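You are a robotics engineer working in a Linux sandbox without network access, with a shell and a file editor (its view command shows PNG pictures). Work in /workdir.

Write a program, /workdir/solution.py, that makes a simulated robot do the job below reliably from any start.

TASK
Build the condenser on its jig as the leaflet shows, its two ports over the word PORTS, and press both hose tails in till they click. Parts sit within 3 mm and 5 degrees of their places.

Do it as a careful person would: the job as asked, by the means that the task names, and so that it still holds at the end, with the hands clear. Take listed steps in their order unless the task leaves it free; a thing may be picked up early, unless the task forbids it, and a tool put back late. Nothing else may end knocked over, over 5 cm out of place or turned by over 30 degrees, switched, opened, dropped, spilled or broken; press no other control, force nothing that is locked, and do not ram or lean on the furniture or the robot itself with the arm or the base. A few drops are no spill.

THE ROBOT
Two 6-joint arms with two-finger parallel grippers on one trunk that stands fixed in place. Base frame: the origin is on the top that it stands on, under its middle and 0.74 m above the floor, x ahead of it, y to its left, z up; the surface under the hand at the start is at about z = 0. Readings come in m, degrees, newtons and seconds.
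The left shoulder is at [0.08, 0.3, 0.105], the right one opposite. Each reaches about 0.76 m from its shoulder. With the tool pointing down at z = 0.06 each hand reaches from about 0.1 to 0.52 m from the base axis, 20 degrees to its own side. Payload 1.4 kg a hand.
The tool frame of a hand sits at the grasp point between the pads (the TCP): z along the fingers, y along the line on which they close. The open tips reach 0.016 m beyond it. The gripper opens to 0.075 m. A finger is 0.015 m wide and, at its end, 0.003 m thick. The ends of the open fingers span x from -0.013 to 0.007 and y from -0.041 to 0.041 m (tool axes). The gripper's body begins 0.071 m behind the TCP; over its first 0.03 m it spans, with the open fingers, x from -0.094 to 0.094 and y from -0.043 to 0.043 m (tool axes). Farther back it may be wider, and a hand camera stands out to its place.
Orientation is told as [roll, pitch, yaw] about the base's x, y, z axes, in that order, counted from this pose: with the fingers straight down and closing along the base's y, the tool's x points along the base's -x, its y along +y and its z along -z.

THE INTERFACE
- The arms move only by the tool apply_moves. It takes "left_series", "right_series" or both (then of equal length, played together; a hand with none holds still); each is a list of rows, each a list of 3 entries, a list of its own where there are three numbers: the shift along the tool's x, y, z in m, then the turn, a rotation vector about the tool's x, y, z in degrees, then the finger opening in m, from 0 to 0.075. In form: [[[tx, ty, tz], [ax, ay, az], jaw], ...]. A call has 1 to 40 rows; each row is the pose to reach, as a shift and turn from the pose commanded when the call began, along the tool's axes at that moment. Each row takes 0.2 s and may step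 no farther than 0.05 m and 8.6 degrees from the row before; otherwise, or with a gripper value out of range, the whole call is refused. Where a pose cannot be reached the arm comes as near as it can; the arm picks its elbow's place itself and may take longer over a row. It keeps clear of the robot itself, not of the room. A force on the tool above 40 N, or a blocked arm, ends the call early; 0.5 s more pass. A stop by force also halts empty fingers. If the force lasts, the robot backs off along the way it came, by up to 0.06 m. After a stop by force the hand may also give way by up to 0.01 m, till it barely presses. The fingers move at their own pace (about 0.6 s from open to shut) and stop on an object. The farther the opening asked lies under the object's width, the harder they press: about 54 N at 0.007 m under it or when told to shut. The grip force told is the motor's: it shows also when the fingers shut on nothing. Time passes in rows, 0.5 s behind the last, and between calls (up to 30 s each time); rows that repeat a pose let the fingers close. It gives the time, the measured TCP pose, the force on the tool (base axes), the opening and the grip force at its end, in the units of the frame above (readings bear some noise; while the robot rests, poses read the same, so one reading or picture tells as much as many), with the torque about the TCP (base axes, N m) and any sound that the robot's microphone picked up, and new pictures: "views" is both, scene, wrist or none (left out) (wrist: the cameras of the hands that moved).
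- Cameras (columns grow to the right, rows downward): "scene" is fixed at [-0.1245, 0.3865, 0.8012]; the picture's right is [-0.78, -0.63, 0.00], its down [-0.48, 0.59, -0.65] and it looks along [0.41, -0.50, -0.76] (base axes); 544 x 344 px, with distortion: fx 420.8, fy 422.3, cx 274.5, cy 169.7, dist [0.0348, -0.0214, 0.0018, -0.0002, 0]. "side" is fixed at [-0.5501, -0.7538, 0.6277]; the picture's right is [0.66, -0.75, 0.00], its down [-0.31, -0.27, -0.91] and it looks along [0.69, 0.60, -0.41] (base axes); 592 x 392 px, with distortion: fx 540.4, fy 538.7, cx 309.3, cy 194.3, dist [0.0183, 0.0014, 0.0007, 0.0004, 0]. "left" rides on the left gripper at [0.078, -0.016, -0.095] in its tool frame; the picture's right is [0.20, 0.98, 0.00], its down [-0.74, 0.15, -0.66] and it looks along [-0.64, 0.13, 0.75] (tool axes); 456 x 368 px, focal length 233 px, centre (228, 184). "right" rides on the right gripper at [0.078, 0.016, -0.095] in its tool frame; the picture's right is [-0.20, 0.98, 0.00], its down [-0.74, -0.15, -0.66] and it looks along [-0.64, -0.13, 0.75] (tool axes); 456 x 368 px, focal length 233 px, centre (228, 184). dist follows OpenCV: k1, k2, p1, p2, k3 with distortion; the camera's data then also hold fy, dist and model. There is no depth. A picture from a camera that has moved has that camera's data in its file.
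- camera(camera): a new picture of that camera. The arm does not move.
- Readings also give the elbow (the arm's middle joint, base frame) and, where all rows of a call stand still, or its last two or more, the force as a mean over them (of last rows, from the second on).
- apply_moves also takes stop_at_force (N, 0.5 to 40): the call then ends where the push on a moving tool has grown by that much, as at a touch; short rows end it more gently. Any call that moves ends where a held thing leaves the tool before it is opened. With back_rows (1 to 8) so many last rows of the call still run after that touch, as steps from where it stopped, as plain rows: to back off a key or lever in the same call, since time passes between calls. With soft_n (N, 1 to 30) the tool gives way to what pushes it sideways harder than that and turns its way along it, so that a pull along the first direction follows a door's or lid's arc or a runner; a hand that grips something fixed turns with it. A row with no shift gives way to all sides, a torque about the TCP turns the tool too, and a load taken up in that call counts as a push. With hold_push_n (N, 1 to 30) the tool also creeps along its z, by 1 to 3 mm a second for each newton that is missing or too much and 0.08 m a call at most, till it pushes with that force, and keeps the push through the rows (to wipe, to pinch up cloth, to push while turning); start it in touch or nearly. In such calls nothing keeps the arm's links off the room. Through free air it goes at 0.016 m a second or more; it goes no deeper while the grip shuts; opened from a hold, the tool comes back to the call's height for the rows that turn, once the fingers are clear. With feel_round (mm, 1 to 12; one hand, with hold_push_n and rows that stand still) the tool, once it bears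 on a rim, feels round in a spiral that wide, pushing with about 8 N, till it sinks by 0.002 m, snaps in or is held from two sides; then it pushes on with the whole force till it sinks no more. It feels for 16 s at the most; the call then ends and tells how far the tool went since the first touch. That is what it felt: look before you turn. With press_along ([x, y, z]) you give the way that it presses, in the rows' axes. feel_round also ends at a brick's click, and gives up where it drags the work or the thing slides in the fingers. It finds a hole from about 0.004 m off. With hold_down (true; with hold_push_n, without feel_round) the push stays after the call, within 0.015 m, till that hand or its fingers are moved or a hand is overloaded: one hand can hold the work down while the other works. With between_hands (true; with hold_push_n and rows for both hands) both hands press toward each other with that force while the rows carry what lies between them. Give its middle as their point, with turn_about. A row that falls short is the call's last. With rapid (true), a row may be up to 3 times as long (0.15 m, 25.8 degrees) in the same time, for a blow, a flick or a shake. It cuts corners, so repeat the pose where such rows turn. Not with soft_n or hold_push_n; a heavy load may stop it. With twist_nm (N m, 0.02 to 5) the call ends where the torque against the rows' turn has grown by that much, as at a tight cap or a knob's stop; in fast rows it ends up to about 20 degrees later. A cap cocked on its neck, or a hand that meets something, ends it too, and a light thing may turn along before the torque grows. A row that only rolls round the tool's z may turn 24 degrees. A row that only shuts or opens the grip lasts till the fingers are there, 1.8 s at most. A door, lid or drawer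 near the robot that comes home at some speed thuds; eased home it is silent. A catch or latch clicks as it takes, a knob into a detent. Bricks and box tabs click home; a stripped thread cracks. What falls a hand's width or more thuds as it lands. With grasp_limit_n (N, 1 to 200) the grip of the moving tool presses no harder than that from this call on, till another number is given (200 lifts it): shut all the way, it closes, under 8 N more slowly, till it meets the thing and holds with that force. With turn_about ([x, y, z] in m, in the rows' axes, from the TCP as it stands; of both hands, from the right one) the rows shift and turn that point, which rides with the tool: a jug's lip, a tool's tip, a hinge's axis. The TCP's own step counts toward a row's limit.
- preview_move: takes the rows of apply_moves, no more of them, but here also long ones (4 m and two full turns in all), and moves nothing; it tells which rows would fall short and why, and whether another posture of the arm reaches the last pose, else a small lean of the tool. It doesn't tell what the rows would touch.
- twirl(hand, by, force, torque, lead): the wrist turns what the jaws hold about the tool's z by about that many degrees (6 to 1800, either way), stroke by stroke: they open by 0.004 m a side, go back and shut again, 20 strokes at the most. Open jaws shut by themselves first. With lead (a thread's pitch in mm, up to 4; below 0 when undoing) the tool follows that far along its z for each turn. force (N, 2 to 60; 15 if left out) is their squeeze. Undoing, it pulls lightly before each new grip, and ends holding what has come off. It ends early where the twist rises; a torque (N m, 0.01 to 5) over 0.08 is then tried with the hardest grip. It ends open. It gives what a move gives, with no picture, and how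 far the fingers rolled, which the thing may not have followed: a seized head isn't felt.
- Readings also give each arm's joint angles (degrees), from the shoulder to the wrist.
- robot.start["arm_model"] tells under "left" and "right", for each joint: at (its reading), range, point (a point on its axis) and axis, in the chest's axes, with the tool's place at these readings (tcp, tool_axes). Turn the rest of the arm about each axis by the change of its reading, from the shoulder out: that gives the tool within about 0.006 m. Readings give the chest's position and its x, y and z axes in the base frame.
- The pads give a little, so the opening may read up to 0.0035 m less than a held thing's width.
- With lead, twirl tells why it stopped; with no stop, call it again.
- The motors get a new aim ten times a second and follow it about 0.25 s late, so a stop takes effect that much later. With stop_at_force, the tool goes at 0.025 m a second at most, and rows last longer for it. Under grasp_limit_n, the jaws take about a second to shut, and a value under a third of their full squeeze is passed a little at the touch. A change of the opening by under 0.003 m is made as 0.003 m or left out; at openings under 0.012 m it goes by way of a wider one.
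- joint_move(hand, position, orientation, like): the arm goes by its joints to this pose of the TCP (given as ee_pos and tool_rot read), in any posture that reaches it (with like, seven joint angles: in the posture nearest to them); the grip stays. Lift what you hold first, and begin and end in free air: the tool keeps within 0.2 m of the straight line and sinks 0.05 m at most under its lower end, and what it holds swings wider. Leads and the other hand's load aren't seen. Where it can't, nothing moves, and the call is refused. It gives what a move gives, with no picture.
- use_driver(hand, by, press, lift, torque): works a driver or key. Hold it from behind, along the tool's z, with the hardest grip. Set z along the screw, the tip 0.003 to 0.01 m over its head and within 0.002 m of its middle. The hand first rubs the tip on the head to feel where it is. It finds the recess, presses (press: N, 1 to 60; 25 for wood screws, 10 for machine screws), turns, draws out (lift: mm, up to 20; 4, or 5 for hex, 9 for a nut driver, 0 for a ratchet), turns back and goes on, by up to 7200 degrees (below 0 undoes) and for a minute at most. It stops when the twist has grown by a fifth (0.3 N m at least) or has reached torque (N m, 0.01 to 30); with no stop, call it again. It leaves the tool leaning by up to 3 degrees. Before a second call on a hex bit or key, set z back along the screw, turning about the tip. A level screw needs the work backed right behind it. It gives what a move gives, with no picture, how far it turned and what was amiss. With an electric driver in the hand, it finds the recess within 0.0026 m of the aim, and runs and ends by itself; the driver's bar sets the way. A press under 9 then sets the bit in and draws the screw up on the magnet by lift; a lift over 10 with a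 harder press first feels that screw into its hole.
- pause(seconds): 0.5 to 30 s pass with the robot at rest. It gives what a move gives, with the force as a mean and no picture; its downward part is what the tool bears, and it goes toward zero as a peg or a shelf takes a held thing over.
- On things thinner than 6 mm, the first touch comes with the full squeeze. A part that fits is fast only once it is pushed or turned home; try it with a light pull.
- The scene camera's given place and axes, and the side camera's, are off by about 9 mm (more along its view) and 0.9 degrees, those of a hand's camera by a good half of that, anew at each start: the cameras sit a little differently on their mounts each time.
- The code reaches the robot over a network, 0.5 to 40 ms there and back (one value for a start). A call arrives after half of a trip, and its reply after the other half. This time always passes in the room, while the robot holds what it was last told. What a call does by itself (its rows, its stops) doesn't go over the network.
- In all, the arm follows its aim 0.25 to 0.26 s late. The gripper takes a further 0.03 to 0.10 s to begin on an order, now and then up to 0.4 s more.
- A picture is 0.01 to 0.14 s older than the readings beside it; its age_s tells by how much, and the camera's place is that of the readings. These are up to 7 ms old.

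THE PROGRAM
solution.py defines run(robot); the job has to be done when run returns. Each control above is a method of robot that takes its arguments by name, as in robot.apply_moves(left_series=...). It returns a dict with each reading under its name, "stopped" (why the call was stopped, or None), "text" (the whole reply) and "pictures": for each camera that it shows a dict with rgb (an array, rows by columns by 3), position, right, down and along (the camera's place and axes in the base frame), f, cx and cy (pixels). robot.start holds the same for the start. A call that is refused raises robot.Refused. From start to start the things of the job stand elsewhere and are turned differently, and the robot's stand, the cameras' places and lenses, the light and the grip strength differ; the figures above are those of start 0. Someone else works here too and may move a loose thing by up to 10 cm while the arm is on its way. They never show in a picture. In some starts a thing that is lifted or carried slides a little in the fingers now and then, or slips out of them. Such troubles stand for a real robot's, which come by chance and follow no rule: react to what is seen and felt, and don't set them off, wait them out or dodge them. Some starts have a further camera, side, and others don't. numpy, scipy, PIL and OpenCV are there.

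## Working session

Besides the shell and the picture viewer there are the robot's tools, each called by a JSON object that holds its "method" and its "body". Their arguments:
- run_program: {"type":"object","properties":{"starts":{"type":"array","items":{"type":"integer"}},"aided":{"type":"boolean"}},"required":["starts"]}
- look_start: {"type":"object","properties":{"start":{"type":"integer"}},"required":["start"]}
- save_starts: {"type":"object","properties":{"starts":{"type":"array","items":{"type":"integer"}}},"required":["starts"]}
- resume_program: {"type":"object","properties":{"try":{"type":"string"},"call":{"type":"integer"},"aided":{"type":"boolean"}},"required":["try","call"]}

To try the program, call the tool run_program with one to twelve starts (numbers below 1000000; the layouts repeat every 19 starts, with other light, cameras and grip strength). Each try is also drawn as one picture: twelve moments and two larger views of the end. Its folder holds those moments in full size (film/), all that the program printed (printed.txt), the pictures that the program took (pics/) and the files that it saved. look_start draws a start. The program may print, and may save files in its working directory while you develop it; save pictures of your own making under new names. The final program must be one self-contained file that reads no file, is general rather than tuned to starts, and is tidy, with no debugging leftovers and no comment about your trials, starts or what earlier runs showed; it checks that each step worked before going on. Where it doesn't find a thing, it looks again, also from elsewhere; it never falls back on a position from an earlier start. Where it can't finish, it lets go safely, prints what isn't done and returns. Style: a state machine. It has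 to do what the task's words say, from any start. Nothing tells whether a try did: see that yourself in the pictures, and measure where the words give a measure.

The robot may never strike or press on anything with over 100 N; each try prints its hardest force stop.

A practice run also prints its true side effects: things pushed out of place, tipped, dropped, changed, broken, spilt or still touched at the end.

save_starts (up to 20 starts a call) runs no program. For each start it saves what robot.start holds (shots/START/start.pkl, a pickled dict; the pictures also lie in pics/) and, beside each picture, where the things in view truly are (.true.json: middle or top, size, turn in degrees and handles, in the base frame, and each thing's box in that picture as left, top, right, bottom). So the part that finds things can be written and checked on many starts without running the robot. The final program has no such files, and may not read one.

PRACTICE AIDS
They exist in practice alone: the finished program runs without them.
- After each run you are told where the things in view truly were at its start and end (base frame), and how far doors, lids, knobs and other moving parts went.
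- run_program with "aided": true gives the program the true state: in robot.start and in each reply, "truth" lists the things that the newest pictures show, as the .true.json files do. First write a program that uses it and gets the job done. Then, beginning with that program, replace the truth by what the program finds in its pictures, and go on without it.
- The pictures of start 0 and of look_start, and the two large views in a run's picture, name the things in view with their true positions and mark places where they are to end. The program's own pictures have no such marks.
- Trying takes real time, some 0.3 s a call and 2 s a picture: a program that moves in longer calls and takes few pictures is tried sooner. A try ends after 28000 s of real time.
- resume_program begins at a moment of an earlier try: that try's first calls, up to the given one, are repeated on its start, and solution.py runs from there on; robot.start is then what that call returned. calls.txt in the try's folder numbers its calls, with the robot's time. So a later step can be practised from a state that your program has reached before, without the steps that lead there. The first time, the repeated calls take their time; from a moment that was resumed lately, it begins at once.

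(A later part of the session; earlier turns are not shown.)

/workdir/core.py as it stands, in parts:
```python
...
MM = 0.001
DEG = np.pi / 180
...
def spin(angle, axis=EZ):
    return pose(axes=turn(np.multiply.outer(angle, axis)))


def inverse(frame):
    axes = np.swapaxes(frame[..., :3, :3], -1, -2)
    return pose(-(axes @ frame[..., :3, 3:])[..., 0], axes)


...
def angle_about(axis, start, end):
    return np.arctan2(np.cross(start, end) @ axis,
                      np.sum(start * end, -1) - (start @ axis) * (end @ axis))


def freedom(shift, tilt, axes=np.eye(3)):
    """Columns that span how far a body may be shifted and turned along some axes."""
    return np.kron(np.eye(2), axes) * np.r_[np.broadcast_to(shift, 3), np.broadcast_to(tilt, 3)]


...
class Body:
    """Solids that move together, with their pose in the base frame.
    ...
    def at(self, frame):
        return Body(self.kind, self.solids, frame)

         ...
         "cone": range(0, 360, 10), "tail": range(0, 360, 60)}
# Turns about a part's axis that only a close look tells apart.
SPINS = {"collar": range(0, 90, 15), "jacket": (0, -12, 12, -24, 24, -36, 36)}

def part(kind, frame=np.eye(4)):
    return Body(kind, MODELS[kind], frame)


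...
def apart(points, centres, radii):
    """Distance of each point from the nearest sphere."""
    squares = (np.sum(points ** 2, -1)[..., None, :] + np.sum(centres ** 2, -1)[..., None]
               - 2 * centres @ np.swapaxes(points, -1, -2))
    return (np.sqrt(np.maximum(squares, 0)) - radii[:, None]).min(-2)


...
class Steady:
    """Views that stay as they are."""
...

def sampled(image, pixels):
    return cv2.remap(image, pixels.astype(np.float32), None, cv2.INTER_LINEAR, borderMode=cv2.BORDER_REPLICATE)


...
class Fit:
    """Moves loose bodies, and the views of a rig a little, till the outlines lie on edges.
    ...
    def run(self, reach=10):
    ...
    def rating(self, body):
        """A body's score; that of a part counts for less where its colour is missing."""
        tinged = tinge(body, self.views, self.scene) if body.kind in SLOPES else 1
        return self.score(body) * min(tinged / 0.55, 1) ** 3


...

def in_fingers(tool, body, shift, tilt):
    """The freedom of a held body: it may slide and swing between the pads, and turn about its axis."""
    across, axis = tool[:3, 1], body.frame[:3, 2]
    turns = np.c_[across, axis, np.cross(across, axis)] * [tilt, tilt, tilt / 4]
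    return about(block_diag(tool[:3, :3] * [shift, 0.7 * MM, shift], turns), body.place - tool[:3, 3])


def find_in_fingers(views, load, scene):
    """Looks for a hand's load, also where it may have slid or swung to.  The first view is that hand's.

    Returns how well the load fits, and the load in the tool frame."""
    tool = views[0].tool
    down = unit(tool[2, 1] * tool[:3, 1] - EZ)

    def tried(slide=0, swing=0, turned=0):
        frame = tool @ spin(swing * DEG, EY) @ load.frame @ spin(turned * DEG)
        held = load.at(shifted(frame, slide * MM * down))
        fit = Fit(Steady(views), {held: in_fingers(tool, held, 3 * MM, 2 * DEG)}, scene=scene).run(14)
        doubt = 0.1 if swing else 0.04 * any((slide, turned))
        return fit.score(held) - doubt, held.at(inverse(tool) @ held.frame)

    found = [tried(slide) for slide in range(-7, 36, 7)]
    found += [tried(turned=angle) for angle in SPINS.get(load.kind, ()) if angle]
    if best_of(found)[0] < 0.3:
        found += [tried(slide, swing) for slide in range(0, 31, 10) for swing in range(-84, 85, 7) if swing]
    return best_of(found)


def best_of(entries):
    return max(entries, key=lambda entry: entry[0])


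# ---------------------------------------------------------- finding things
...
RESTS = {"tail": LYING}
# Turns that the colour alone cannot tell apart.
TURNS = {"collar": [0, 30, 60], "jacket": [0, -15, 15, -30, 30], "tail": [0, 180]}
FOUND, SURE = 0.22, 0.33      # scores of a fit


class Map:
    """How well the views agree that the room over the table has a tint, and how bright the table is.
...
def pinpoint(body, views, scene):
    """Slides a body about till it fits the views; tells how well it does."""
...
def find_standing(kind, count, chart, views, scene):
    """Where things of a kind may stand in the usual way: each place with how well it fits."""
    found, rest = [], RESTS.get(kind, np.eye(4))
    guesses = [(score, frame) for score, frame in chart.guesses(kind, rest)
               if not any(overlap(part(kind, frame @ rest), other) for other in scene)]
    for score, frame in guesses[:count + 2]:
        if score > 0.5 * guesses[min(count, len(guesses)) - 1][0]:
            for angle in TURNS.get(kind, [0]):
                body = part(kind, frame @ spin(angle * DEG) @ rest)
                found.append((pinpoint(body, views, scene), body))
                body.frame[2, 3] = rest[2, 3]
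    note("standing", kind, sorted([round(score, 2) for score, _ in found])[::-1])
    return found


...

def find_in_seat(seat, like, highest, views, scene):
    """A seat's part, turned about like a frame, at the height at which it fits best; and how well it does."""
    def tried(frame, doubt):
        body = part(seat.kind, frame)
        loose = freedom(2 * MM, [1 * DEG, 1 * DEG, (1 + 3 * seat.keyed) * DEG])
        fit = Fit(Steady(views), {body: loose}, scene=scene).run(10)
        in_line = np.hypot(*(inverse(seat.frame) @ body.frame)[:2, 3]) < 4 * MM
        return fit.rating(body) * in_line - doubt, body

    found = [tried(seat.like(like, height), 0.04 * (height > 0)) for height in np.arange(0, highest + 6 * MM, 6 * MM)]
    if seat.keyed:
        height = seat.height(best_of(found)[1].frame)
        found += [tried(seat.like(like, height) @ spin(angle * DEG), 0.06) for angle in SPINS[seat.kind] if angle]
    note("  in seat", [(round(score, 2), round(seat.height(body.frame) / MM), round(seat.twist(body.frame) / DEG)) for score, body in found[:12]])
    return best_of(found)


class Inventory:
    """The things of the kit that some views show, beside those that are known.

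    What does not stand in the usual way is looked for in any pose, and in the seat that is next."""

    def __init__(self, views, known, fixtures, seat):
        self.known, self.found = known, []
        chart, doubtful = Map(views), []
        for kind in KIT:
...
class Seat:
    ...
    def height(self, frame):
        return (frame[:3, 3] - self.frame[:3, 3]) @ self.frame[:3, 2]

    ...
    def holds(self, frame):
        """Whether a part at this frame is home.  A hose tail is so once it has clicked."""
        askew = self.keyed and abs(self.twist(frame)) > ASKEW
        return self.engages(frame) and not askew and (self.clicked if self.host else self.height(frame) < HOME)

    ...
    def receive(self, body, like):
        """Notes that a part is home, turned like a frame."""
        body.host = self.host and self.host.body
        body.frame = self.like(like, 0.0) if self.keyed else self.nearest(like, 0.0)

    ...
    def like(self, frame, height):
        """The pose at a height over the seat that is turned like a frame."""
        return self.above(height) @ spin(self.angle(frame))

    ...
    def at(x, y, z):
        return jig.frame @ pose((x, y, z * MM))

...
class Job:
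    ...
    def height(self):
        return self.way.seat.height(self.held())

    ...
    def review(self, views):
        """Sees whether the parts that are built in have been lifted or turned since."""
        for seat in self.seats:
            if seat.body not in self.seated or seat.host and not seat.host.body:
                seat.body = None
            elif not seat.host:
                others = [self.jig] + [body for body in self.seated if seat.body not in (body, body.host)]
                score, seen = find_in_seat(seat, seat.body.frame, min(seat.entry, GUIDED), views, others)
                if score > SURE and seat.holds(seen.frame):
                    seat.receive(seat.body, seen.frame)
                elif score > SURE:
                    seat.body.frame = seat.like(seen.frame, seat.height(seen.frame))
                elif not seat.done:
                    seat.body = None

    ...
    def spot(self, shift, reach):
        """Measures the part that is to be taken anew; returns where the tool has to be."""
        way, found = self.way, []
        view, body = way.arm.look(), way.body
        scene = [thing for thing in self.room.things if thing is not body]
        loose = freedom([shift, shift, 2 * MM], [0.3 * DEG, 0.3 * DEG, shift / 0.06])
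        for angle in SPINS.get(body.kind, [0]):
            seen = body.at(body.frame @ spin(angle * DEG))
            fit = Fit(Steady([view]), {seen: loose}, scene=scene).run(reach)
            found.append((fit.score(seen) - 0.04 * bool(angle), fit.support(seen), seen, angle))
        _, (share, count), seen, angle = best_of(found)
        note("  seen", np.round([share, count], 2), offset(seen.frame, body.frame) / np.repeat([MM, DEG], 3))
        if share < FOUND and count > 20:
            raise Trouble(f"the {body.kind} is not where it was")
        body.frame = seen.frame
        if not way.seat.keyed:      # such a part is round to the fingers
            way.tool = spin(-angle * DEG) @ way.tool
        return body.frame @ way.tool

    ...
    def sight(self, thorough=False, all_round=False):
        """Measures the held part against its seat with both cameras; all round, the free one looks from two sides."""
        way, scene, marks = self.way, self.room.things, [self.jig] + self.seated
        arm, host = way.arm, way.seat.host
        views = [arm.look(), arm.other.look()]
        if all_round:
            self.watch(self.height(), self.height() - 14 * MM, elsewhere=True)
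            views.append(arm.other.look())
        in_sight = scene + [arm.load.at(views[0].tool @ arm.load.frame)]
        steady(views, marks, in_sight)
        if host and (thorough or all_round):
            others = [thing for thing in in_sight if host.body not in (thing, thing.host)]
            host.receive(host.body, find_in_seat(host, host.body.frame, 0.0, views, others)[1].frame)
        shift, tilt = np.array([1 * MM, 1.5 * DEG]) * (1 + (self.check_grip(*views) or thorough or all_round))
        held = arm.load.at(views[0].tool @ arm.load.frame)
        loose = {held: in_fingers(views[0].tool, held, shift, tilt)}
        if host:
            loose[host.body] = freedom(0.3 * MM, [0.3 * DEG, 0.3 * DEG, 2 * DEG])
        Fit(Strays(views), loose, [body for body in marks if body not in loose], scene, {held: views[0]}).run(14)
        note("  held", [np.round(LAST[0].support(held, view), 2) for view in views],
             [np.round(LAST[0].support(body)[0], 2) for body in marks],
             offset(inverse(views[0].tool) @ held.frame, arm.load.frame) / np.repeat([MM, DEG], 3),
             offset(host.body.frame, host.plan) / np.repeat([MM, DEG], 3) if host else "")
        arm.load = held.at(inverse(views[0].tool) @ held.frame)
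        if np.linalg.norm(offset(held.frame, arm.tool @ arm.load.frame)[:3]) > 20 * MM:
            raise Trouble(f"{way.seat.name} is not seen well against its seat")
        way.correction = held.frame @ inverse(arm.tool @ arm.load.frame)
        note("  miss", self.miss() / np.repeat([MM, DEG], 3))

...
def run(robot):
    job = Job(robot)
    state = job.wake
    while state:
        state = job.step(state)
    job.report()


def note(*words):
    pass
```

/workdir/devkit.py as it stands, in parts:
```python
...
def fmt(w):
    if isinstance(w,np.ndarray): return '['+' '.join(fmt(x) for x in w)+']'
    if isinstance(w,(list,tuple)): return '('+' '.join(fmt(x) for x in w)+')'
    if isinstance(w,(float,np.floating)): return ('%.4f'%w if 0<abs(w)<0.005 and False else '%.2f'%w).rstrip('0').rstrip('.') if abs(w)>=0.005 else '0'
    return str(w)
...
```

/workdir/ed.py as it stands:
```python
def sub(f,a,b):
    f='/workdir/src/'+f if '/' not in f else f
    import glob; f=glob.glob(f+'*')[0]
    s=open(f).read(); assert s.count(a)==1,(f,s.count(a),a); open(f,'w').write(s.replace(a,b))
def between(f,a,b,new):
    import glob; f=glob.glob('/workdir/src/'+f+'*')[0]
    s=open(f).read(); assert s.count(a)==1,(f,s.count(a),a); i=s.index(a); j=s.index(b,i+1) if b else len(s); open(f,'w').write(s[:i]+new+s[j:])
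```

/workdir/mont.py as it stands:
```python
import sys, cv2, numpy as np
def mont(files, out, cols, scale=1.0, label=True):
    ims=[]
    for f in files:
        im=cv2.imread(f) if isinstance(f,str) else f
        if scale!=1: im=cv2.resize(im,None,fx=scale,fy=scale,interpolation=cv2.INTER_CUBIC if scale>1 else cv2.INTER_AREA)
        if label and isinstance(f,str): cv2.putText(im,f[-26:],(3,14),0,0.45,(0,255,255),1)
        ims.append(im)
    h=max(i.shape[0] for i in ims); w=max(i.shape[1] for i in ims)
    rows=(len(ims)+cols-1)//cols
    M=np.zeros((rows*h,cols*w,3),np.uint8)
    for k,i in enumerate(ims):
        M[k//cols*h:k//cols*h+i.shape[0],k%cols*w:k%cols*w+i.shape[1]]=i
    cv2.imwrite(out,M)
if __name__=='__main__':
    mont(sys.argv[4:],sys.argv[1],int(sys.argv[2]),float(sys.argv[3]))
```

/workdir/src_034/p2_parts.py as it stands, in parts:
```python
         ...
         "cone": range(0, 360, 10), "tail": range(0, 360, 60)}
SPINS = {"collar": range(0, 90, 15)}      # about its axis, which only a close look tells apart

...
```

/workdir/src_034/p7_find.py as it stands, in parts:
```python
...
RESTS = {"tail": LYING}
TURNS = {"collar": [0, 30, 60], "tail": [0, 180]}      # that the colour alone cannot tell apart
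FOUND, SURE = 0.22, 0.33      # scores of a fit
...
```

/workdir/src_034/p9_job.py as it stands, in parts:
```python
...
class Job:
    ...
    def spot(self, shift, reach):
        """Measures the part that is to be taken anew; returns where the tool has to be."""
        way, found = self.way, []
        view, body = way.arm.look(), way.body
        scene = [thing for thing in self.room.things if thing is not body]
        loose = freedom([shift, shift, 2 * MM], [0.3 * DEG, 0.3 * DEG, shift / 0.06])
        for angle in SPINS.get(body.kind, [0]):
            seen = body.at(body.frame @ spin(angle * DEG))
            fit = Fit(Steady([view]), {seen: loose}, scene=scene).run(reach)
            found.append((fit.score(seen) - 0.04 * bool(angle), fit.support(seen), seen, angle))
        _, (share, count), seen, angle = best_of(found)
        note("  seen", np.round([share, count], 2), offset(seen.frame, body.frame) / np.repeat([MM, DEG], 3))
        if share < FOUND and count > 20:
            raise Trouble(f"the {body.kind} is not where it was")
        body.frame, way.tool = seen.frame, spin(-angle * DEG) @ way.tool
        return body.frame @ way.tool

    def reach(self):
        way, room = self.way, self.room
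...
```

```bash
cd /workdir && cat > /tmp/e.py <<'E'
from ed import *
sub('p2','''# Turns about a part's axis that only a close look tells apart.
SPINS = {"collar": range(0, 90, 15), "jacket": (0, -12, 12, -24, 24, -36, 36)}''',
'''SPINS = {"collar": range(0, 90, 15)}      # about its axis, which only a close look tells apart''')
sub('p7','''# Turns that the colour alone cannot tell apart.
TURNS = {"collar": [0, 30, 60], "jacket": [0, -15, 15, -30, 30], "tail": [0, 180]}''',
'''TURNS = {"collar": [0, 30, 60], "tail": [0, 180]}      # that the colour alone cannot tell apart''')
sub('p7','''FOUND, SURE = 0.22, 0.33      # scores of a fit
''','')
sub('p6','''def sampled(image''','''FOUND, SURE = 0.22, 0.33      # scores of a fit


def sampled(image''')
sub('p6','''def in_fingers(tool''','''def find_ports(jacket, views, scene):
    """Turns a jacket about its axis to where its ports clearly fit best; tells whether it was turned."""
    scene = [thing for thing in scene if jacket not in (thing, thing.host)]
    scene.append(Body("jacket", jacket.solids[:1], jacket.frame))
    found = []
    for angle in sorted(range(-60, 61, 6), key=abs):
        ports = Body("jacket", jacket.solids[1:], jacket.frame @ spin(angle * DEG))
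        loose = freedom(0.7 * MM, [0, 0, 2 * DEG], jacket.frame[:3, :3])
        found.append((Fit(Steady(views), {ports: loose}, scene=scene).run(5).rating(ports), ports.frame))
    score, frame = best_of(found)
    angle = angle_about(jacket.frame[:3, 2], jacket.frame[:3, 0], frame[:3, 0])
    note("  ports", round(found[0][0], 2), round(score, 2), angle / DEG, sorted(round(entry[0], 2) for entry in found)[::-1][:8])
    turned = score > max(found[0][0] + 0.06, FOUND) and abs(angle) > 3 * DEG
    if turned:
        jacket.frame = jacket.frame @ spin(angle)
    return turned


def in_fingers(tool''')
between('p7','def find_in_seat','class Inventory','''def find_in_seat(seat, like, highest, views, scene):
    """A seat's part, turned about like a frame, at the height at which it fits best; and how well it does."""
    def tried(frame, doubt=0.0):
        body = part(seat.kind, frame)
        fit = Fit(Steady(views), {body: freedom(2 * MM, 1 * DEG)}, scene=scene).run(10)
        in_line = np.hypot(*(inverse(seat.frame) @ body.frame)[:2, 3]) < 4 * MM
        return fit.rating(body) * in_line - doubt, body

    found = [tried(seat.like(like, height), 0.04 * (height > 0)) for height in np.arange(0, highest + 6 * MM, 6 * MM)]
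    note("  in seat", [(round(score, 2), round(seat.height(body.frame) / MM)) for score, body in found[:8]])
    score, body = best_of(found)
    return tried(body.frame) if seat.keyed and find_ports(body, views, scene) else (score, body)


''')
sub('p9','''            elif not seat.host:
                others''','''            elif seat.kind not in ("tube", "tail"):
                others''')
sub('p9','if score > SURE and seat.holds(seen.frame):','if score > FOUND and seat.holds(seen.frame):')
sub('p9','''                elif score > SURE:
''','''                elif score > FOUND:
''')
sub('p9','''            others = [thing for thing in in_sight if host.body not in (thing, thing.host)]
            host.receive(host.body, find_in_seat(host, host.body.frame, 0.0, views, others)[1].frame)
''','''            find_ports(host.body, views, in_sight)
''')
sub('p9','''        body.frame = seen.frame
        if not way.seat.keyed:      # such a part is round to the fingers
            way.tool = spin(-angle * DEG) @ way.tool
''','''        body.frame, way.tool = seen.frame, spin(-angle * DEG) @ way.tool
        if way.seat.keyed:
            find_ports(body, [view], scene)
''')
sub('p7','''                found.append((pinpoint(body, views, scene), body))
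''','''                score = pinpoint(body, views, scene)
                if kind == "jacket" and score > FOUND and find_ports(body, views, scene):
                    score = pinpoint(body, views, scene)
                found.append((score, body))
''')
sub('p6','''        found += [tried(slide, swing) for slide in range(0, 31, 10) for swing in range(-84, 85, 7) if swing]
    return best_of(found)
''','''        found += [tried(slide, swing) for slide in range(0, 31, 10) for swing in range(-84, 85, 7) if swing]
    score, load = best_of(found)
    if load.kind == "jacket":
        held = load.at(tool @ load.frame)
        find_ports(held, views, scene)
        load = held.at(inverse(tool) @ held.frame)
    return score, load
''')
E
python3 /tmp/e.py && python3 build.py && cat > t68.py <<'E'
from devkit import *
# find_ports on saved 2-view fits that have a jacket
G={}
for f in sorted(sum([glob.glob(f'runs/{r}/fit/*.pkl') for r in sys.argv[1:]],[])): G[f[:-8]]=f
for k,f in G.items():
    d=os.path.dirname(f)[:-4]; n=int(os.path.basename(f)[:4])
    st=[s for s in sorted(glob.glob(d+'/st/*.pkl')) if int(os.path.basename(s)[:4])<n][-1]
    fit,a=load(f); b=fit.bodies[0]
    if not(b.kind=='jacket' and not st.endswith(('straighten.pkl','inspect.pkl')) or b.kind=='tail' and len(fit.loose)==2): continue
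    if G.get('seen')==st: continue
    jac=[x for x in fit.bodies if x.kind=='jacket'][0]
    key=(st,)
    if key==globals().get('last'): continue
    last=key
    fit.run(*a)
    for vs in ([fit.views]+([fit.views[:1]] if b.kind=='jacket' and st.endswith('insert.pkl') else [])):
        core.note=lambda *w: print(f[5:16],n,b.kind,st.split('_')[-1][:-4],len(vs),*[fmt(x) for x in w[1:]],end=' ')
        t=time.time(); r=find_ports(jac.at(jac.frame),vs,[x for x in fit.scene if jac not in (x,x.host)]); print('TURNED'*int(r),'%.1fs'%(time.time()-t),flush=True)
E
export OMP_NUM_THREADS=1 OPENBLAS_NUM_THREADS=1; (python3 t68.py 034_start{39,40,41,42,43,44} > /tmp/a.txt 2>&1 &  python3 t68.py 034_start{45,46,47,51,52,54} > /tmp/b.txt 2>&1; wait); cut -c5-130 /tmp/a.txt /tmp/b.txt
```

```text
unused in move {'step'}
start39 345 jacket insert 2 0.29 0.29 0.31 (0.29 0.29 0.23 0.14 0.12 0.12 0.1 0.1)  1.1s
start39 345 jacket insert 1 0.26 0.26 0.55 (0.26 0.12 0.11 0.07 0.05 0.02 0.01 0.01)  0.5s
start39 379 jacket verify 2 0.36 0.36 0.53 (0.36 0.34 0.19 0.17 0.15 0.14 0.13 0.12)  0.7s
start39 403 tail insert 2 0.36 0.36 0.02 (0.36 0.34 0.28 0.14 0.12 0.09 0.08 0.08)  1.1s
start39 476 tail insert 2 0.19 0.19 -1.57 (0.19 0.18 0.16 0.08 0.06 0.06 0.04 0.03)  0.9s
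start40 331 jacket insert 2 0.34 0.34 0.13 (0.34 0.16 0.13 0.13 0.11 0.1 0.1 0.09)  1.1s
start40 331 jacket insert 1 0.3 0.3 0.25 (0.3 0.11 0.08 0.06 0.04 0.04 0.04 0.02)  0.7s
start40 374 jacket verify 2 0.47 0.47 -0.32 (0.47 0.46 0.45 0.42 0.4 0.26 0.15 0.13)  0.6s
start40 402 tail insert 2 0.48 0.48 0.91 (0.48 0.43 0.35 0.32 0.25 0.2 0.19 0.18)  1.4s
start40 454 tail insert 2 0.26 0.26 0.68 (0.26 0.25 0.23 0.05 0.05 0.02 0.02 0.02)  1.3s
start41 320 jacket insert 2 0.36 0.36 -0.12 (0.36 0.24 0.13 0.12 0.12 0.09 0.08 0.08)  1.3s
start41 320 jacket insert 1 0.3 0.3 -0.3 (0.3 0.11 0.07 0.05 0.05 0.04 0.04 0.03)  0.9s
start41 355 jacket verify 2 0.43 0.43 1.92 (0.43 0.42 0.12 0.12 0.11 0.09 0.07 0.06)  1.0s
start41 385 tail insert 2 0.43 0.43 -0.08 (0.43 0.41 0.36 0.22 0.22 0.15 0.12 0.12)  2.1s
start41 461 tail insert 2 0.4 0.4 0.86 (0.4 0.4 0.38 0.15 0.14 0.13 0.09 0.09)  2.2s
start42 427 jacket insert 2 0.36 0.36 -0.1 (0.36 0.14 0.13 0.1 0.09 0.08 0.05 0.05)  1.5s
start42 427 jacket insert 1 0.35 0.35 -0.12 (0.35 0.09 0.07 0.05 0.03 0.02 0.01 0)  1.0s
start42 473 jacket verify 2 0.32 0.35 1.21 (0.35 0.32 0.3 0.3 0.28 0.26 0.25 0.2)  1.6s
start42 493 tail insert 2 0.41 0.41 -0.28 (0.41 0.39 0.38 0.21 0.2 0.16 0.13 0.11)  2.1s
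start42 563 tail insert 2 0.26 0.26 0.18 (0.26 0.25 0.24 0.15 0.14 0.07 0.06 0.05)  1.9s
start43 406 jacket insert 2 0.34 0.34 1.06 (0.34 0.16 0.15 0.11 0.11 0.1 0.09 0.09)  1.5s
start43 406 jacket insert 1 0.27 0.27 0.61 (0.27 0.08 0.06 0.05 0.04 0.02 0.02 0)  0.9s
start43 440 jacket verify 2 0.39 0.39 -0.96 (0.39 0.39 0.39 0.35 0.34 0.25 0.2 0.14)  1.3s
start43 467 tail insert 2 0.29 0.31 0.43 (0.31 0.29 0.29 0.18 0.15 0.12 0.12 0.11)  2.1s
start43 542 tail insert 2 0.32 0.32 -0.85 (0.32 0.32 0.32 0.18 0.12 0.11 0.09 0.09)  2.0s
start44 416 jacket insert 2 0.41 0.41 0.57 (0.41 0.23 0.2 0.13 0.12 0.11 0.1 0.08)  1.7s
start44 416 jacket insert 1 0.34 0.34 0.1 (0.34 0.1 0.09 0.04 0.03 0.01 0.01 0)  1.0s
start44 444 jacket verify 2 0.36 0.42 -8.76 (0.42 0.4 0.36 0.36 0.34 0.29 0.28 0.18) TURNED 1.3s
start44 692 tail insert 2 0.36 0.36 0.61 (0.36 0.36 0.33 0.23 0.23 0.21 0.14 0.11)  1.8s
start44 721 tail insert 2 0.4 0.41 -1.53 (0.41 0.4 0.4 0.2 0.14 0.13 0.1 0.1)  1.9s
start44 838 tail insert 2 0.53 0.54 2.33 (0.54 0.53 0.51 0.43 0.27 0.19 0.17 0.16)  1.9s
start44 889 tail insert 2 0.18 0.25 1.09 (0.25 0.19 0.18 0.06 0.05 0.05 0.04 0.04)  1.9s
start45 336 jacket insert 2 0.41 0.41 0.07 (0.41 0.21 0.17 0.11 0.11 0.09 0.09 0.08)  1.3s
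start45 336 jacket insert 1 0.34 0.34 -0.09 (0.34 0.12 0.09 0.07 0.04 0.04 0.02 0.02)  0.8s
start45 372 jacket verify 2 0.11 0.11 -0.67 (0.11 0.1 0.08 0.08 0.08 0.08 0.07 0.07)  1.0s
start45 393 tail insert 2 0.41 0.41 -0.09 (0.41 0.41 0.32 0.25 0.21 0.15 0.15 0.11)  1.6s
start45 466 tail insert 2 0.42 0.43 0.71 (0.43 0.42 0.42 0.2 0.17 0.17 0.15 0.11)  1.1s
start46 403 jacket insert 2 0.34 0.34 -0.46 (0.34 0.2 0.15 0.14 0.12 0.11 0.08 0.06)  0.9s
start46 403 jacket insert 1 0.31 0.31 -0.32 (0.31 0.12 0.11 0.07 0.04 0.04 0.02 0.01)  0.6s
start46 445 jacket verify 2 0.37 0.37 -0.5 (0.37 0.36 0.35 0.32 0.29 0.28 0.27 0.22)  0.7s
start46 473 tail insert 2 0.37 0.39 2.76 (0.39 0.37 0.36 0.23 0.23 0.16 0.15 0.14)  1.5s
start46 547 tail insert 2 0.41 0.42 1.13 (0.42 0.41 0.4 0.14 0.13 0.12 0.1 0.09)  1.5s
start47 321 jacket insert 2 0.02 0.41 17.83 (0.41 0.24 0.16 0.07 0.06 0.05 0.05 0.03) TURNED 1.4s
start47 321 jacket insert 1 0.04 0.4 17.79 (0.4 0.15 0.1 0.04 0.03 0.03 0.03 0.02) TURNED 1.0s
start47 350 jacket verify 2 0.04 0.45 17.75 (0.45 0.45 0.44 0.12 0.07 0.04 0.04 0.04) TURNED 1.2s
start47 379 tail insert 2 0.12 0.3 15.61 (0.3 0.28 0.21 0.16 0.16 0.15 0.12 0.11) TURNED 2.1s
start47 411 tail insert 2 0.08 0.29 25.57 (0.29 0.28 0.23 0.17 0.11 0.08 0.07 0.07) TURNED 2.2s
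start47 537 tail insert 2 0.15 0.43 19.18 (0.43 0.42 0.41 0.38 0.22 0.2 0.15 0.13) TURNED 2.2s
start47 567 tail insert 2 0.24 0.31 18.11 (0.31 0.3 0.29 0.26 0.25 0.24 0.15 0.1) TURNED 1.9s
start47 688 tail insert 2 0.14 0.34 16.73 (0.34 0.34 0.3 0.29 0.16 0.16 0.14 0.1) TURNED 2.1s
start47 718 tail insert 2 0.26 0.33 12.2 (0.33 0.32 0.27 0.26 0.25 0.25 0.09 0.08) TURNED 2.2s
start47 845 tail insert 2 0.41 0.41 7.16 (0.41 0.41 0.41 0.16 0.13 0.1 0.08 0.07)  2.3s
start47 872 tail insert 2 0.12 0.23 -18.92 (0.23 0.23 0.22 0.15 0.14 0.13 0.12 0.12) TURNED 2.2s
start51 322 jacket insert 2 0.38 0.38 -0.04 (0.38 0.19 0.19 0.14 0.14 0.11 0.1 0.07)  1.6s
start51 322 jacket insert 1 0.35 0.35 0.01 (0.35 0.11 0.11 0.07 0.05 0.04 0.02 0.02)  1.1s
start51 353 jacket verify 2 0.46 0.46 -0.01 (0.46 0.43 0.42 0.35 0.26 0.22 0.17 0.14)  1.3s
start51 376 tail insert 2 0.38 0.39 2.52 (0.39 0.38 0.34 0.32 0.25 0.23 0.2 0.17)  2.0s
start51 446 tail insert 2 0.37 0.37 -0.92 (0.37 0.36 0.3 0.21 0.19 0.17 0.15 0.15)  2.1s
start52 325 jacket insert 2 0.25 0.25 -0.92 (0.25 0.15 0.11 0.1 0.09 0.06 0.04 0.04)  1.5s
start52 325 jacket insert 1 0.29 0.29 0.17 (0.29 0.08 0.06 0.05 0.02 0.01 0.01 0)  1.0s
start52 360 jacket verify 2 0.5 0.5 -0.82 (0.5 0.49 0.48 0.45 0.44 0.32 0.16 0.15)  1.1s
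start52 383 tail insert 2 0.38 0.38 0.3 (0.38 0.34 0.31 0.26 0.19 0.17 0.15 0.14)  1.9s
start52 454 tail insert 2 0.21 0.22 1.91 (0.22 0.21 0.21 0.09 0.08 0.05 0.04 0.02)  1.8s
start54 399 jacket insert 2 0.29 0.29 -0.04 (0.29 0.16 0.14 0.11 0.11 0.08 0.06 0.06)  1.5s
start54 399 jacket insert 1 0.28 0.28 0.02 (0.28 0.1 0.1 0.06 0.04 0.02 0.01 0.01)  1.0s
start54 433 jacket verify 2 0.21 0.38 -10.61 (0.38 0.3 0.27 0.27 0.21 0.19 0.18 0.18) TURNED 1.1s
start54 457 tail insert 2 0.34 0.34 -0.26 (0.34 0.32 0.28 0.13 0.13 0.11 0.09 0.07)  1.6s
start54 500 tail insert 2 0.3 0.3 -0.06 (0.3 0.29 0.24 0.1 0.09 0.08 0.07 0.07)  1.7s
```

```bash
cd /workdir && ls && wc -l src/*.py && grep -n "find_ports" src/*.py
```

```text
__pycache__
ba.py
build.py
chk.py
core.py
dev.py
dev_run.py
devkit.py
dims.py
e1.py
e2.py
e3.py
e4.py
ed.py
final.py
fitm.py
kin.py
lay.py
lays
mont.py
opt_survey.py
ov.sh
pics
plot.py
runs
sfm.py
shots
solution.py
src
src_028
src_029
src_031
src_033
src_034
start0
t1.py
t10.py
t11.py
t12.py
t13.py
t14.py
t15.py
t16.py
t17.py
t18.py
t19.py
t2.py
t20.py
t21.py
t22.py
t23.py
t24.py
t25.py
t26.py
t3.py
t30.py
t31.py
t32.py
t33.py
t34.py
t35.py
t36.py
t37.py
t4.py
t40.py
t41.py
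t42.py
t43.py
t44.py
t45.py
t46.py
t47.py
t48.py
t5.py
t50.py
t51.py
t52.py
t53.py
t54.py
t55.py
t56.py
t57.py
t58.py
t59.py
t6.py
t60.py
t61.py
t62.py
t63.py
t64.py
t65.py
t66.py
t67.py
t68.py
t7.py
t8.py
t9.py
v
   121 src/p0_head.py
   186 src/p1_solids.py
    70 src/p2_parts.py
   296 src/p3_arm.py
   198 src/p4_room.py
   281 src/p5_view.py
   255 src/p6_fit.py
   222 src/p7_find.py
   249 src/p8_plan.py
   579 src/p9_job.py
  2457 total
src/p6_fit.py:202:def find_ports(jacket, views, scene):
src/p6_fit.py:248:        find_ports(held, views, scene)
src/p7_find.py:125:                if kind == "jacket" and score > FOUND and find_ports(body, views, scene):
src/p7_find.py:171:    return tried(body.frame) if seat.keyed and find_ports(body, views, scene) else (score, body)
src/p9_job.py:195:            find_ports(body, [view], scene)
src/p9_job.py:343:            find_ports(host.body, views, in_sight)
```

```bash
cd /workdir && cat src/p6_fit.py
```

```text
# --------------------------------------------------------- fitting outlines

FOUND, SURE = 0.22, 0.33      # scores of a fit


def sampled(image, pixels):
    return cv2.remap(image, pixels.astype(np.float32), None, cv2.INTER_LINEAR, borderMode=cv2.BORDER_REPLICATE)


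def warmth(colours):
    return np.clip((colours[..., 1] - 0.03) / 0.07, 0, 1)


def copper(colours):
    return np.clip((colours[..., 2] - 0.008) / 0.012, 0, 1)


def brass(colours):
    return np.clip((-colours[..., 2] - 0.012) / 0.015, 0, 1)


def metal_of(kind):
    """What tells how surely colours are those of a kind of part."""
    return copper if kind in COPPER else brass


def tinge(body, views, scene):
    """The share of a part that has its metal's colour, where the views would else show another."""
    found, points, metal = [np.full(4, 0.7)], body.skin(), metal_of(body.kind)
    others = [other for other in scene if other is not body]
    alike = np.array([False] + [other.kind in SLOPES and metal_of(other.kind) is metal for other in others])
    for view in views:
        eye, (pixels, depth) = view.eye[:3, 3], view.project(points)
        rays = unit(points - eye)
        hits = np.array([view.robot_hit(rays)] + [other.hit(eye, rays) for other in others])
        shown = view.within(pixels, depth) & (body.hit(eye, rays) < hits.min(0)) & ~alike[hits.argmin(0)]
        found.append(metal(sampled(view.colours, pixels[None]))[0, shown])
    return np.concatenate(found).mean()


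def visible_outline(view, body, scene):
    """Points of a body's outline that a view can show, their pixels and normals,
    and on which side of each the colour should be warmer."""
    eye = view.eye[:3, 3]
    points, tangents = body.outline(eye, 2.5 * np.linalg.norm(body.place - eye) / view.focal)
    pixels, depth = view.project(points)
    along = view.project(points + 0.1 * MM * tangents)[0] - pixels
    keep = view.within(pixels, depth, 3) & (np.linalg.norm(along, axis=1) > 0.03 * MM * view.focal / np.abs(depth))
    points, pixels, normals = points[keep], pixels[keep], unit(along[keep]) @ [[0, 1], [-1, 0]]
    if len(points) == 0:
        return points, pixels, normals, np.zeros(0)
    rays = view.rays(pixels + np.array([0, -1.5, 1.5])[:, None, None] * normals).reshape(-1, 3)
    others = [other for other in scene if other is not body]
    hits = np.array([thing.hit(eye, rays) for thing in [body] + others] + [view.robot_hit(rays)])
    hits = hits.reshape(len(hits), 3, -1)
    distance = np.linalg.norm(points - eye, axis=1)
    keep = (hits[0, 0] > distance - 1.2 * MM) & (hits[1:, 0].min(0) > distance - 0.5 * MM)
    keep &= hits[1:, 1:].min((0, 1)) > np.minimum(hits[0, 1:].min(0), distance) - 4 * MM
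    keep &= points[:, 2] > -1 * MM
    warm = np.array([thing.kind in COLOURED for thing in [body] + others] + [False])
    warm = (warm[hits.argmin(0)] & np.isfinite(hits.min(0))).astype(float)
    return points[keep], pixels[keep], normals[keep], (warm[2] - warm[1])[keep]


def edges_near(view, pixels, normals, warmer, reach):
    """The clearest edges along each normal: how far off (pixels), and how clear (0 to 1)."""
    steps = np.arange(-reach - 1, reach + 1.1, 0.5)
    slopes = sampled(view.slopes, pixels[:, None] + steps[:, None] * normals[:, None])
    across = slopes[..., :2] * normals[:, None, :1] + slopes[..., 2:] * normals[:, None, 1:]
    power = np.sum(across ** 2, -1)
    size = np.sqrt(power)
    clear = power / (power + 0.035 ** 2) * (power / (np.sum(slopes ** 2, -1) + 1e-9)) ** 2
    agrees = np.clip(0.55 + across[..., 1] * warmer[:, None] / 0.08, 0.25, 1)
    clear *= np.where(warmer[:, None] != 0, agrees, 0.7)
    before, here, after = size[:, :-2], size[:, 1:-1], size[:, 2:]
    clear = clear[:, 1:-1] * ((here >= before) & (here > after))
    offsets = steps[1:-1] + 0.25 * np.clip((after - before) / np.maximum(2 * here - before - after, 1e-9), -1, 1)
    best = np.argsort(-clear, axis=1)[:, :5]
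    return np.take_along_axis(offsets, best, 1), np.take_along_axis(clear, best, 1)


class Fit:
    """Moves loose bodies, and the views of a rig a little, till the outlines lie on edges.

    loose maps bodies to their freedom; marks are bodies that are known and steady
    the views; scene is all that may hide something; a body in riders moves with
    the hand of the view that it maps to."""

    def __init__(self, rig, loose, marks=(), scene=(), riders=None):
        self.rig, self.views, self.loose, self.riders = rig, rig.views, loose, riders or {}
        self.bodies = list(loose) + list(marks)
        self.scene = self.bodies + [body for body in scene if body not in self.bodies]
        self.first = 6 * len(loose)      # of the rig's unknowns
        self.moved = np.zeros(self.first + rig.twists().shape[2])

    def sight(self, reach):
        """Finds the edges near all outlines, and how each unknown moves the outlines."""
        found, cameras = [], self.rig.twists()
        for v, view in enumerate(self.views):
            for b, body in enumerate(self.bodies):
                points, pixels, normals, warmer = visible_outline(view, body, self.scene)
                if len(points) < 4:
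                    continue
                sight = points - view.eye[:3, 3]
                depth = sight @ view.eye[:3, 2]
                slant = np.sum(normals * (pixels - view.centre), 1) / view.focal
                push = np.c_[normals, -slant] @ view.eye[:3, :3].T * (view.focal / depth)[:, None]
                by_twist = np.c_[push, np.cross(points - body.place, push)]
                twists = np.zeros((6, len(self.moved)))
                twists[:, self.first:] -= about(cameras[v], body.place - view.eye[:3, 3])
                mover = body.host or body
                if mover in self.loose:
                    first = 6 * self.bodies.index(mover)
                    twists[:, first:first + 6] = about(self.loose[mover], body.place - mover.place)
                if body in self.riders:
                    rider = self.riders[body]
                    twists[:, self.first:] += about(cameras[self.views.index(rider)], body.place - rider.eye[:3, 3])
                found.append((by_twist @ twists, *edges_near(view, pixels, normals, warmer, reach),
                              np.tile([b, v], (len(points), 1))))
        found.append((np.zeros((0, len(self.moved))), np.zeros((0, 5)), np.zeros((0, 5)), np.zeros((0, 2), int)))
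        self.slope, self.offsets, self.clear, self.source = map(np.concatenate, zip(*found))
        self.step = np.zeros(len(self.moved))

    def likeness(self, shifts, blur):
        misses = self.offsets - shifts[..., None]
        return misses, self.clear * np.exp(-0.5 * (misses / blur) ** 2)

    def search(self, unknowns, reach, blur=1.2):
        """Tries many values of some unknowns and keeps the best."""
        rows = np.flatnonzero(np.abs(self.slope[:, unknowns]).max(1, initial=0) > 0.2)
        rows = rows[::len(rows) // 500 + 1]
        if len(rows) == 0:
            return
        grid = np.arange(-reach - 2, reach + 2.1, 0.5)
        misses = self.offsets[rows, None] - grid[:, None]
        table = (self.clear[rows, None] * np.exp(-0.5 * (misses / blur) ** 2)).max(2)
        table[:, [0, -1]] = 0
        chance = np.random.default_rng(0)
        best = self.step[None, unknowns]
        base = self.slope[rows] @ self.step - self.slope[rows][:, unknowns] @ best[0]
        for spread in (1.2, 0.4, 0.2, 0.1):
            tries = np.r_[best, best[chance.integers(len(best), size=1200)]
                          + spread * chance.normal(size=(1200, best.shape[1]))]
            index = np.clip((base + tries @ self.slope[rows][:, unknowns].T - grid[0]) * 2 + 0.5, 0, len(grid) - 1)
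            score = table[np.arange(len(rows)), index.astype(int)].sum(1)
            score -= 0.004 * len(rows) * np.sum((self.moved[unknowns] + tries) ** 2, 1)
            best = tries[np.argsort(-score)[:20]]
        self.step[unknowns] = best[0]

    def refine(self, blurs):
        for blur in blurs:
            misses, like = self.likeness(self.slope @ self.step, blur)
            share = like / (like.sum(1, keepdims=True) + 0.15)
            weight = 0.3 / max(blur, 0.5) ** 2
            stiffness = weight * (self.slope.T * share.sum(1)) @ self.slope + np.eye(len(self.step))
            pull = weight * (share * misses).sum(1) @ self.slope - self.moved - self.step
            self.step += np.linalg.solve(stiffness, pull)
        self.hits = self.likeness(self.slope @ self.step, 0.7)[1].max(1)
        for (body, twists), step in zip(self.loose.items(), self.step.reshape(-1, 6)):
            body.frame = nudged(body.frame, twists @ step)
        grips = {body: inverse(view.tool) @ body.frame for body, view in self.riders.items()}
        self.rig.move(self.step[self.first:])
        for body, grip in grips.items():
            body.frame = self.riders[body].tool @ grip
        self.moved += self.step

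    def run(self, reach=10):
        self.sight(reach)
        for b in range(len(self.loose)):
            self.search(np.arange(6 * b, 6 * b + 6), reach)
        self.refine([1.5, 1.2, 1, 1, 0.8, 0.8])
        self.sight(3)
        self.refine([1, 0.8, 0.7, 0.6, 0.5, 0.5, 0.5])
        return self

    def support(self, body):
        """The share of a body's outline that lies on edges, and the number of its points."""
        rows = self.source[:, 0] == self.bodies.index(body)
        return self.hits[rows].sum() / max(rows.sum(), 1), rows.sum()

    def score(self, body):
        """A body's support, which counts for less where little of it is seen."""
        share, count = self.support(body)
        return share * count / (count + 30)

    def rating(self, body):
        """A body's score; that of a part counts for less where its colour is missing."""
        tinged = tinge(body, self.views, self.scene) if body.kind in SLOPES else 1
        return self.score(body) * min(tinged / 0.55, 1) ** 3


def steady(views, marks, scene):
    """Corrects each view by the known bodies that it shows."""
    for view in views:
        fit = Fit(Strays([view], 1.5), {}, marks, scene)
        fit.sight(8)
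        fit.search(np.arange(6), 8)
        fit.refine([1.5, 1, 0.8])


def find_ports(jacket, views, scene):
    """Turns a jacket about its axis to where its ports clearly fit best; tells whether it was turned."""
    scene = [thing for thing in scene if jacket not in (thing, thing.host)]
    scene.append(Body("jacket", jacket.solids[:1], jacket.frame))
    found = []
    for angle in sorted(range(-60, 61, 6), key=abs):
        ports = Body("jacket", jacket.solids[1:], jacket.frame @ spin(angle * DEG))
        loose = freedom(0.7 * MM, [0, 0, 2 * DEG], jacket.frame[:3, :3])
        found.append((Fit(Steady(views), {ports: loose}, scene=scene).run(5).rating(ports), ports.frame))
    score, frame = best_of(found)
    angle = angle_about(jacket.frame[:3, 2], jacket.frame[:3, 0], frame[:3, 0])
    note("  ports", round(found[0][0], 2), round(score, 2), angle / DEG, sorted(round(entry[0], 2) for entry in found)[::-1][:8])
    turned = score > max(found[0][0] + 0.06, FOUND) and abs(angle) > 3 * DEG
    if turned:
        jacket.frame = jacket.frame @ spin(angle)
    return turned


def in_fingers(tool, body, shift, tilt):
    """The freedom of a held body: it may slide and swing between the pads, and turn about its axis."""
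    across, axis = tool[:3, 1], body.frame[:3, 2]
    turns = np.c_[across, axis, np.cross(across, axis)] * [tilt, tilt, tilt / 4]
    return about(block_diag(tool[:3, :3] * [shift, 0.7 * MM, shift], turns), body.place - tool[:3, 3])


def find_in_fingers(views, load, scene):
    """Looks for a hand's load, also where it may have slid or swung to.  The first view is that hand's.

    Returns how well the load fits, and the load in the tool frame."""
    tool = views[0].tool
    down = unit(tool[2, 1] * tool[:3, 1] - EZ)

    def tried(slide=0, swing=0, turned=0):
        frame = tool @ spin(swing * DEG, EY) @ load.frame @ spin(turned * DEG)
        held = load.at(shifted(frame, slide * MM * down))
        fit = Fit(Steady(views), {held: in_fingers(tool, held, 3 * MM, 2 * DEG)}, scene=scene).run(14)
        doubt = 0.1 if swing else 0.04 * any((slide, turned))
        return fit.score(held) - doubt, held.at(inverse(tool) @ held.frame)

    found = [tried(slide) for slide in range(-7, 36, 7)]
    found += [tried(turned=angle) for angle in SPINS.get(load.kind, ()) if angle]
    if best_of(found)[0] < 0.3:
        found += [tried(slide, swing) for slide in range(0, 31, 10) for swing in range(-84, 85, 7) if swing]
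    score, load = best_of(found)
    if load.kind == "jacket":
        held = load.at(tool @ load.frame)
        find_ports(held, views, scene)
        load = held.at(inverse(tool) @ held.frame)
    return score, load


def best_of(entries):
    return max(entries, key=lambda entry: entry[0])
```

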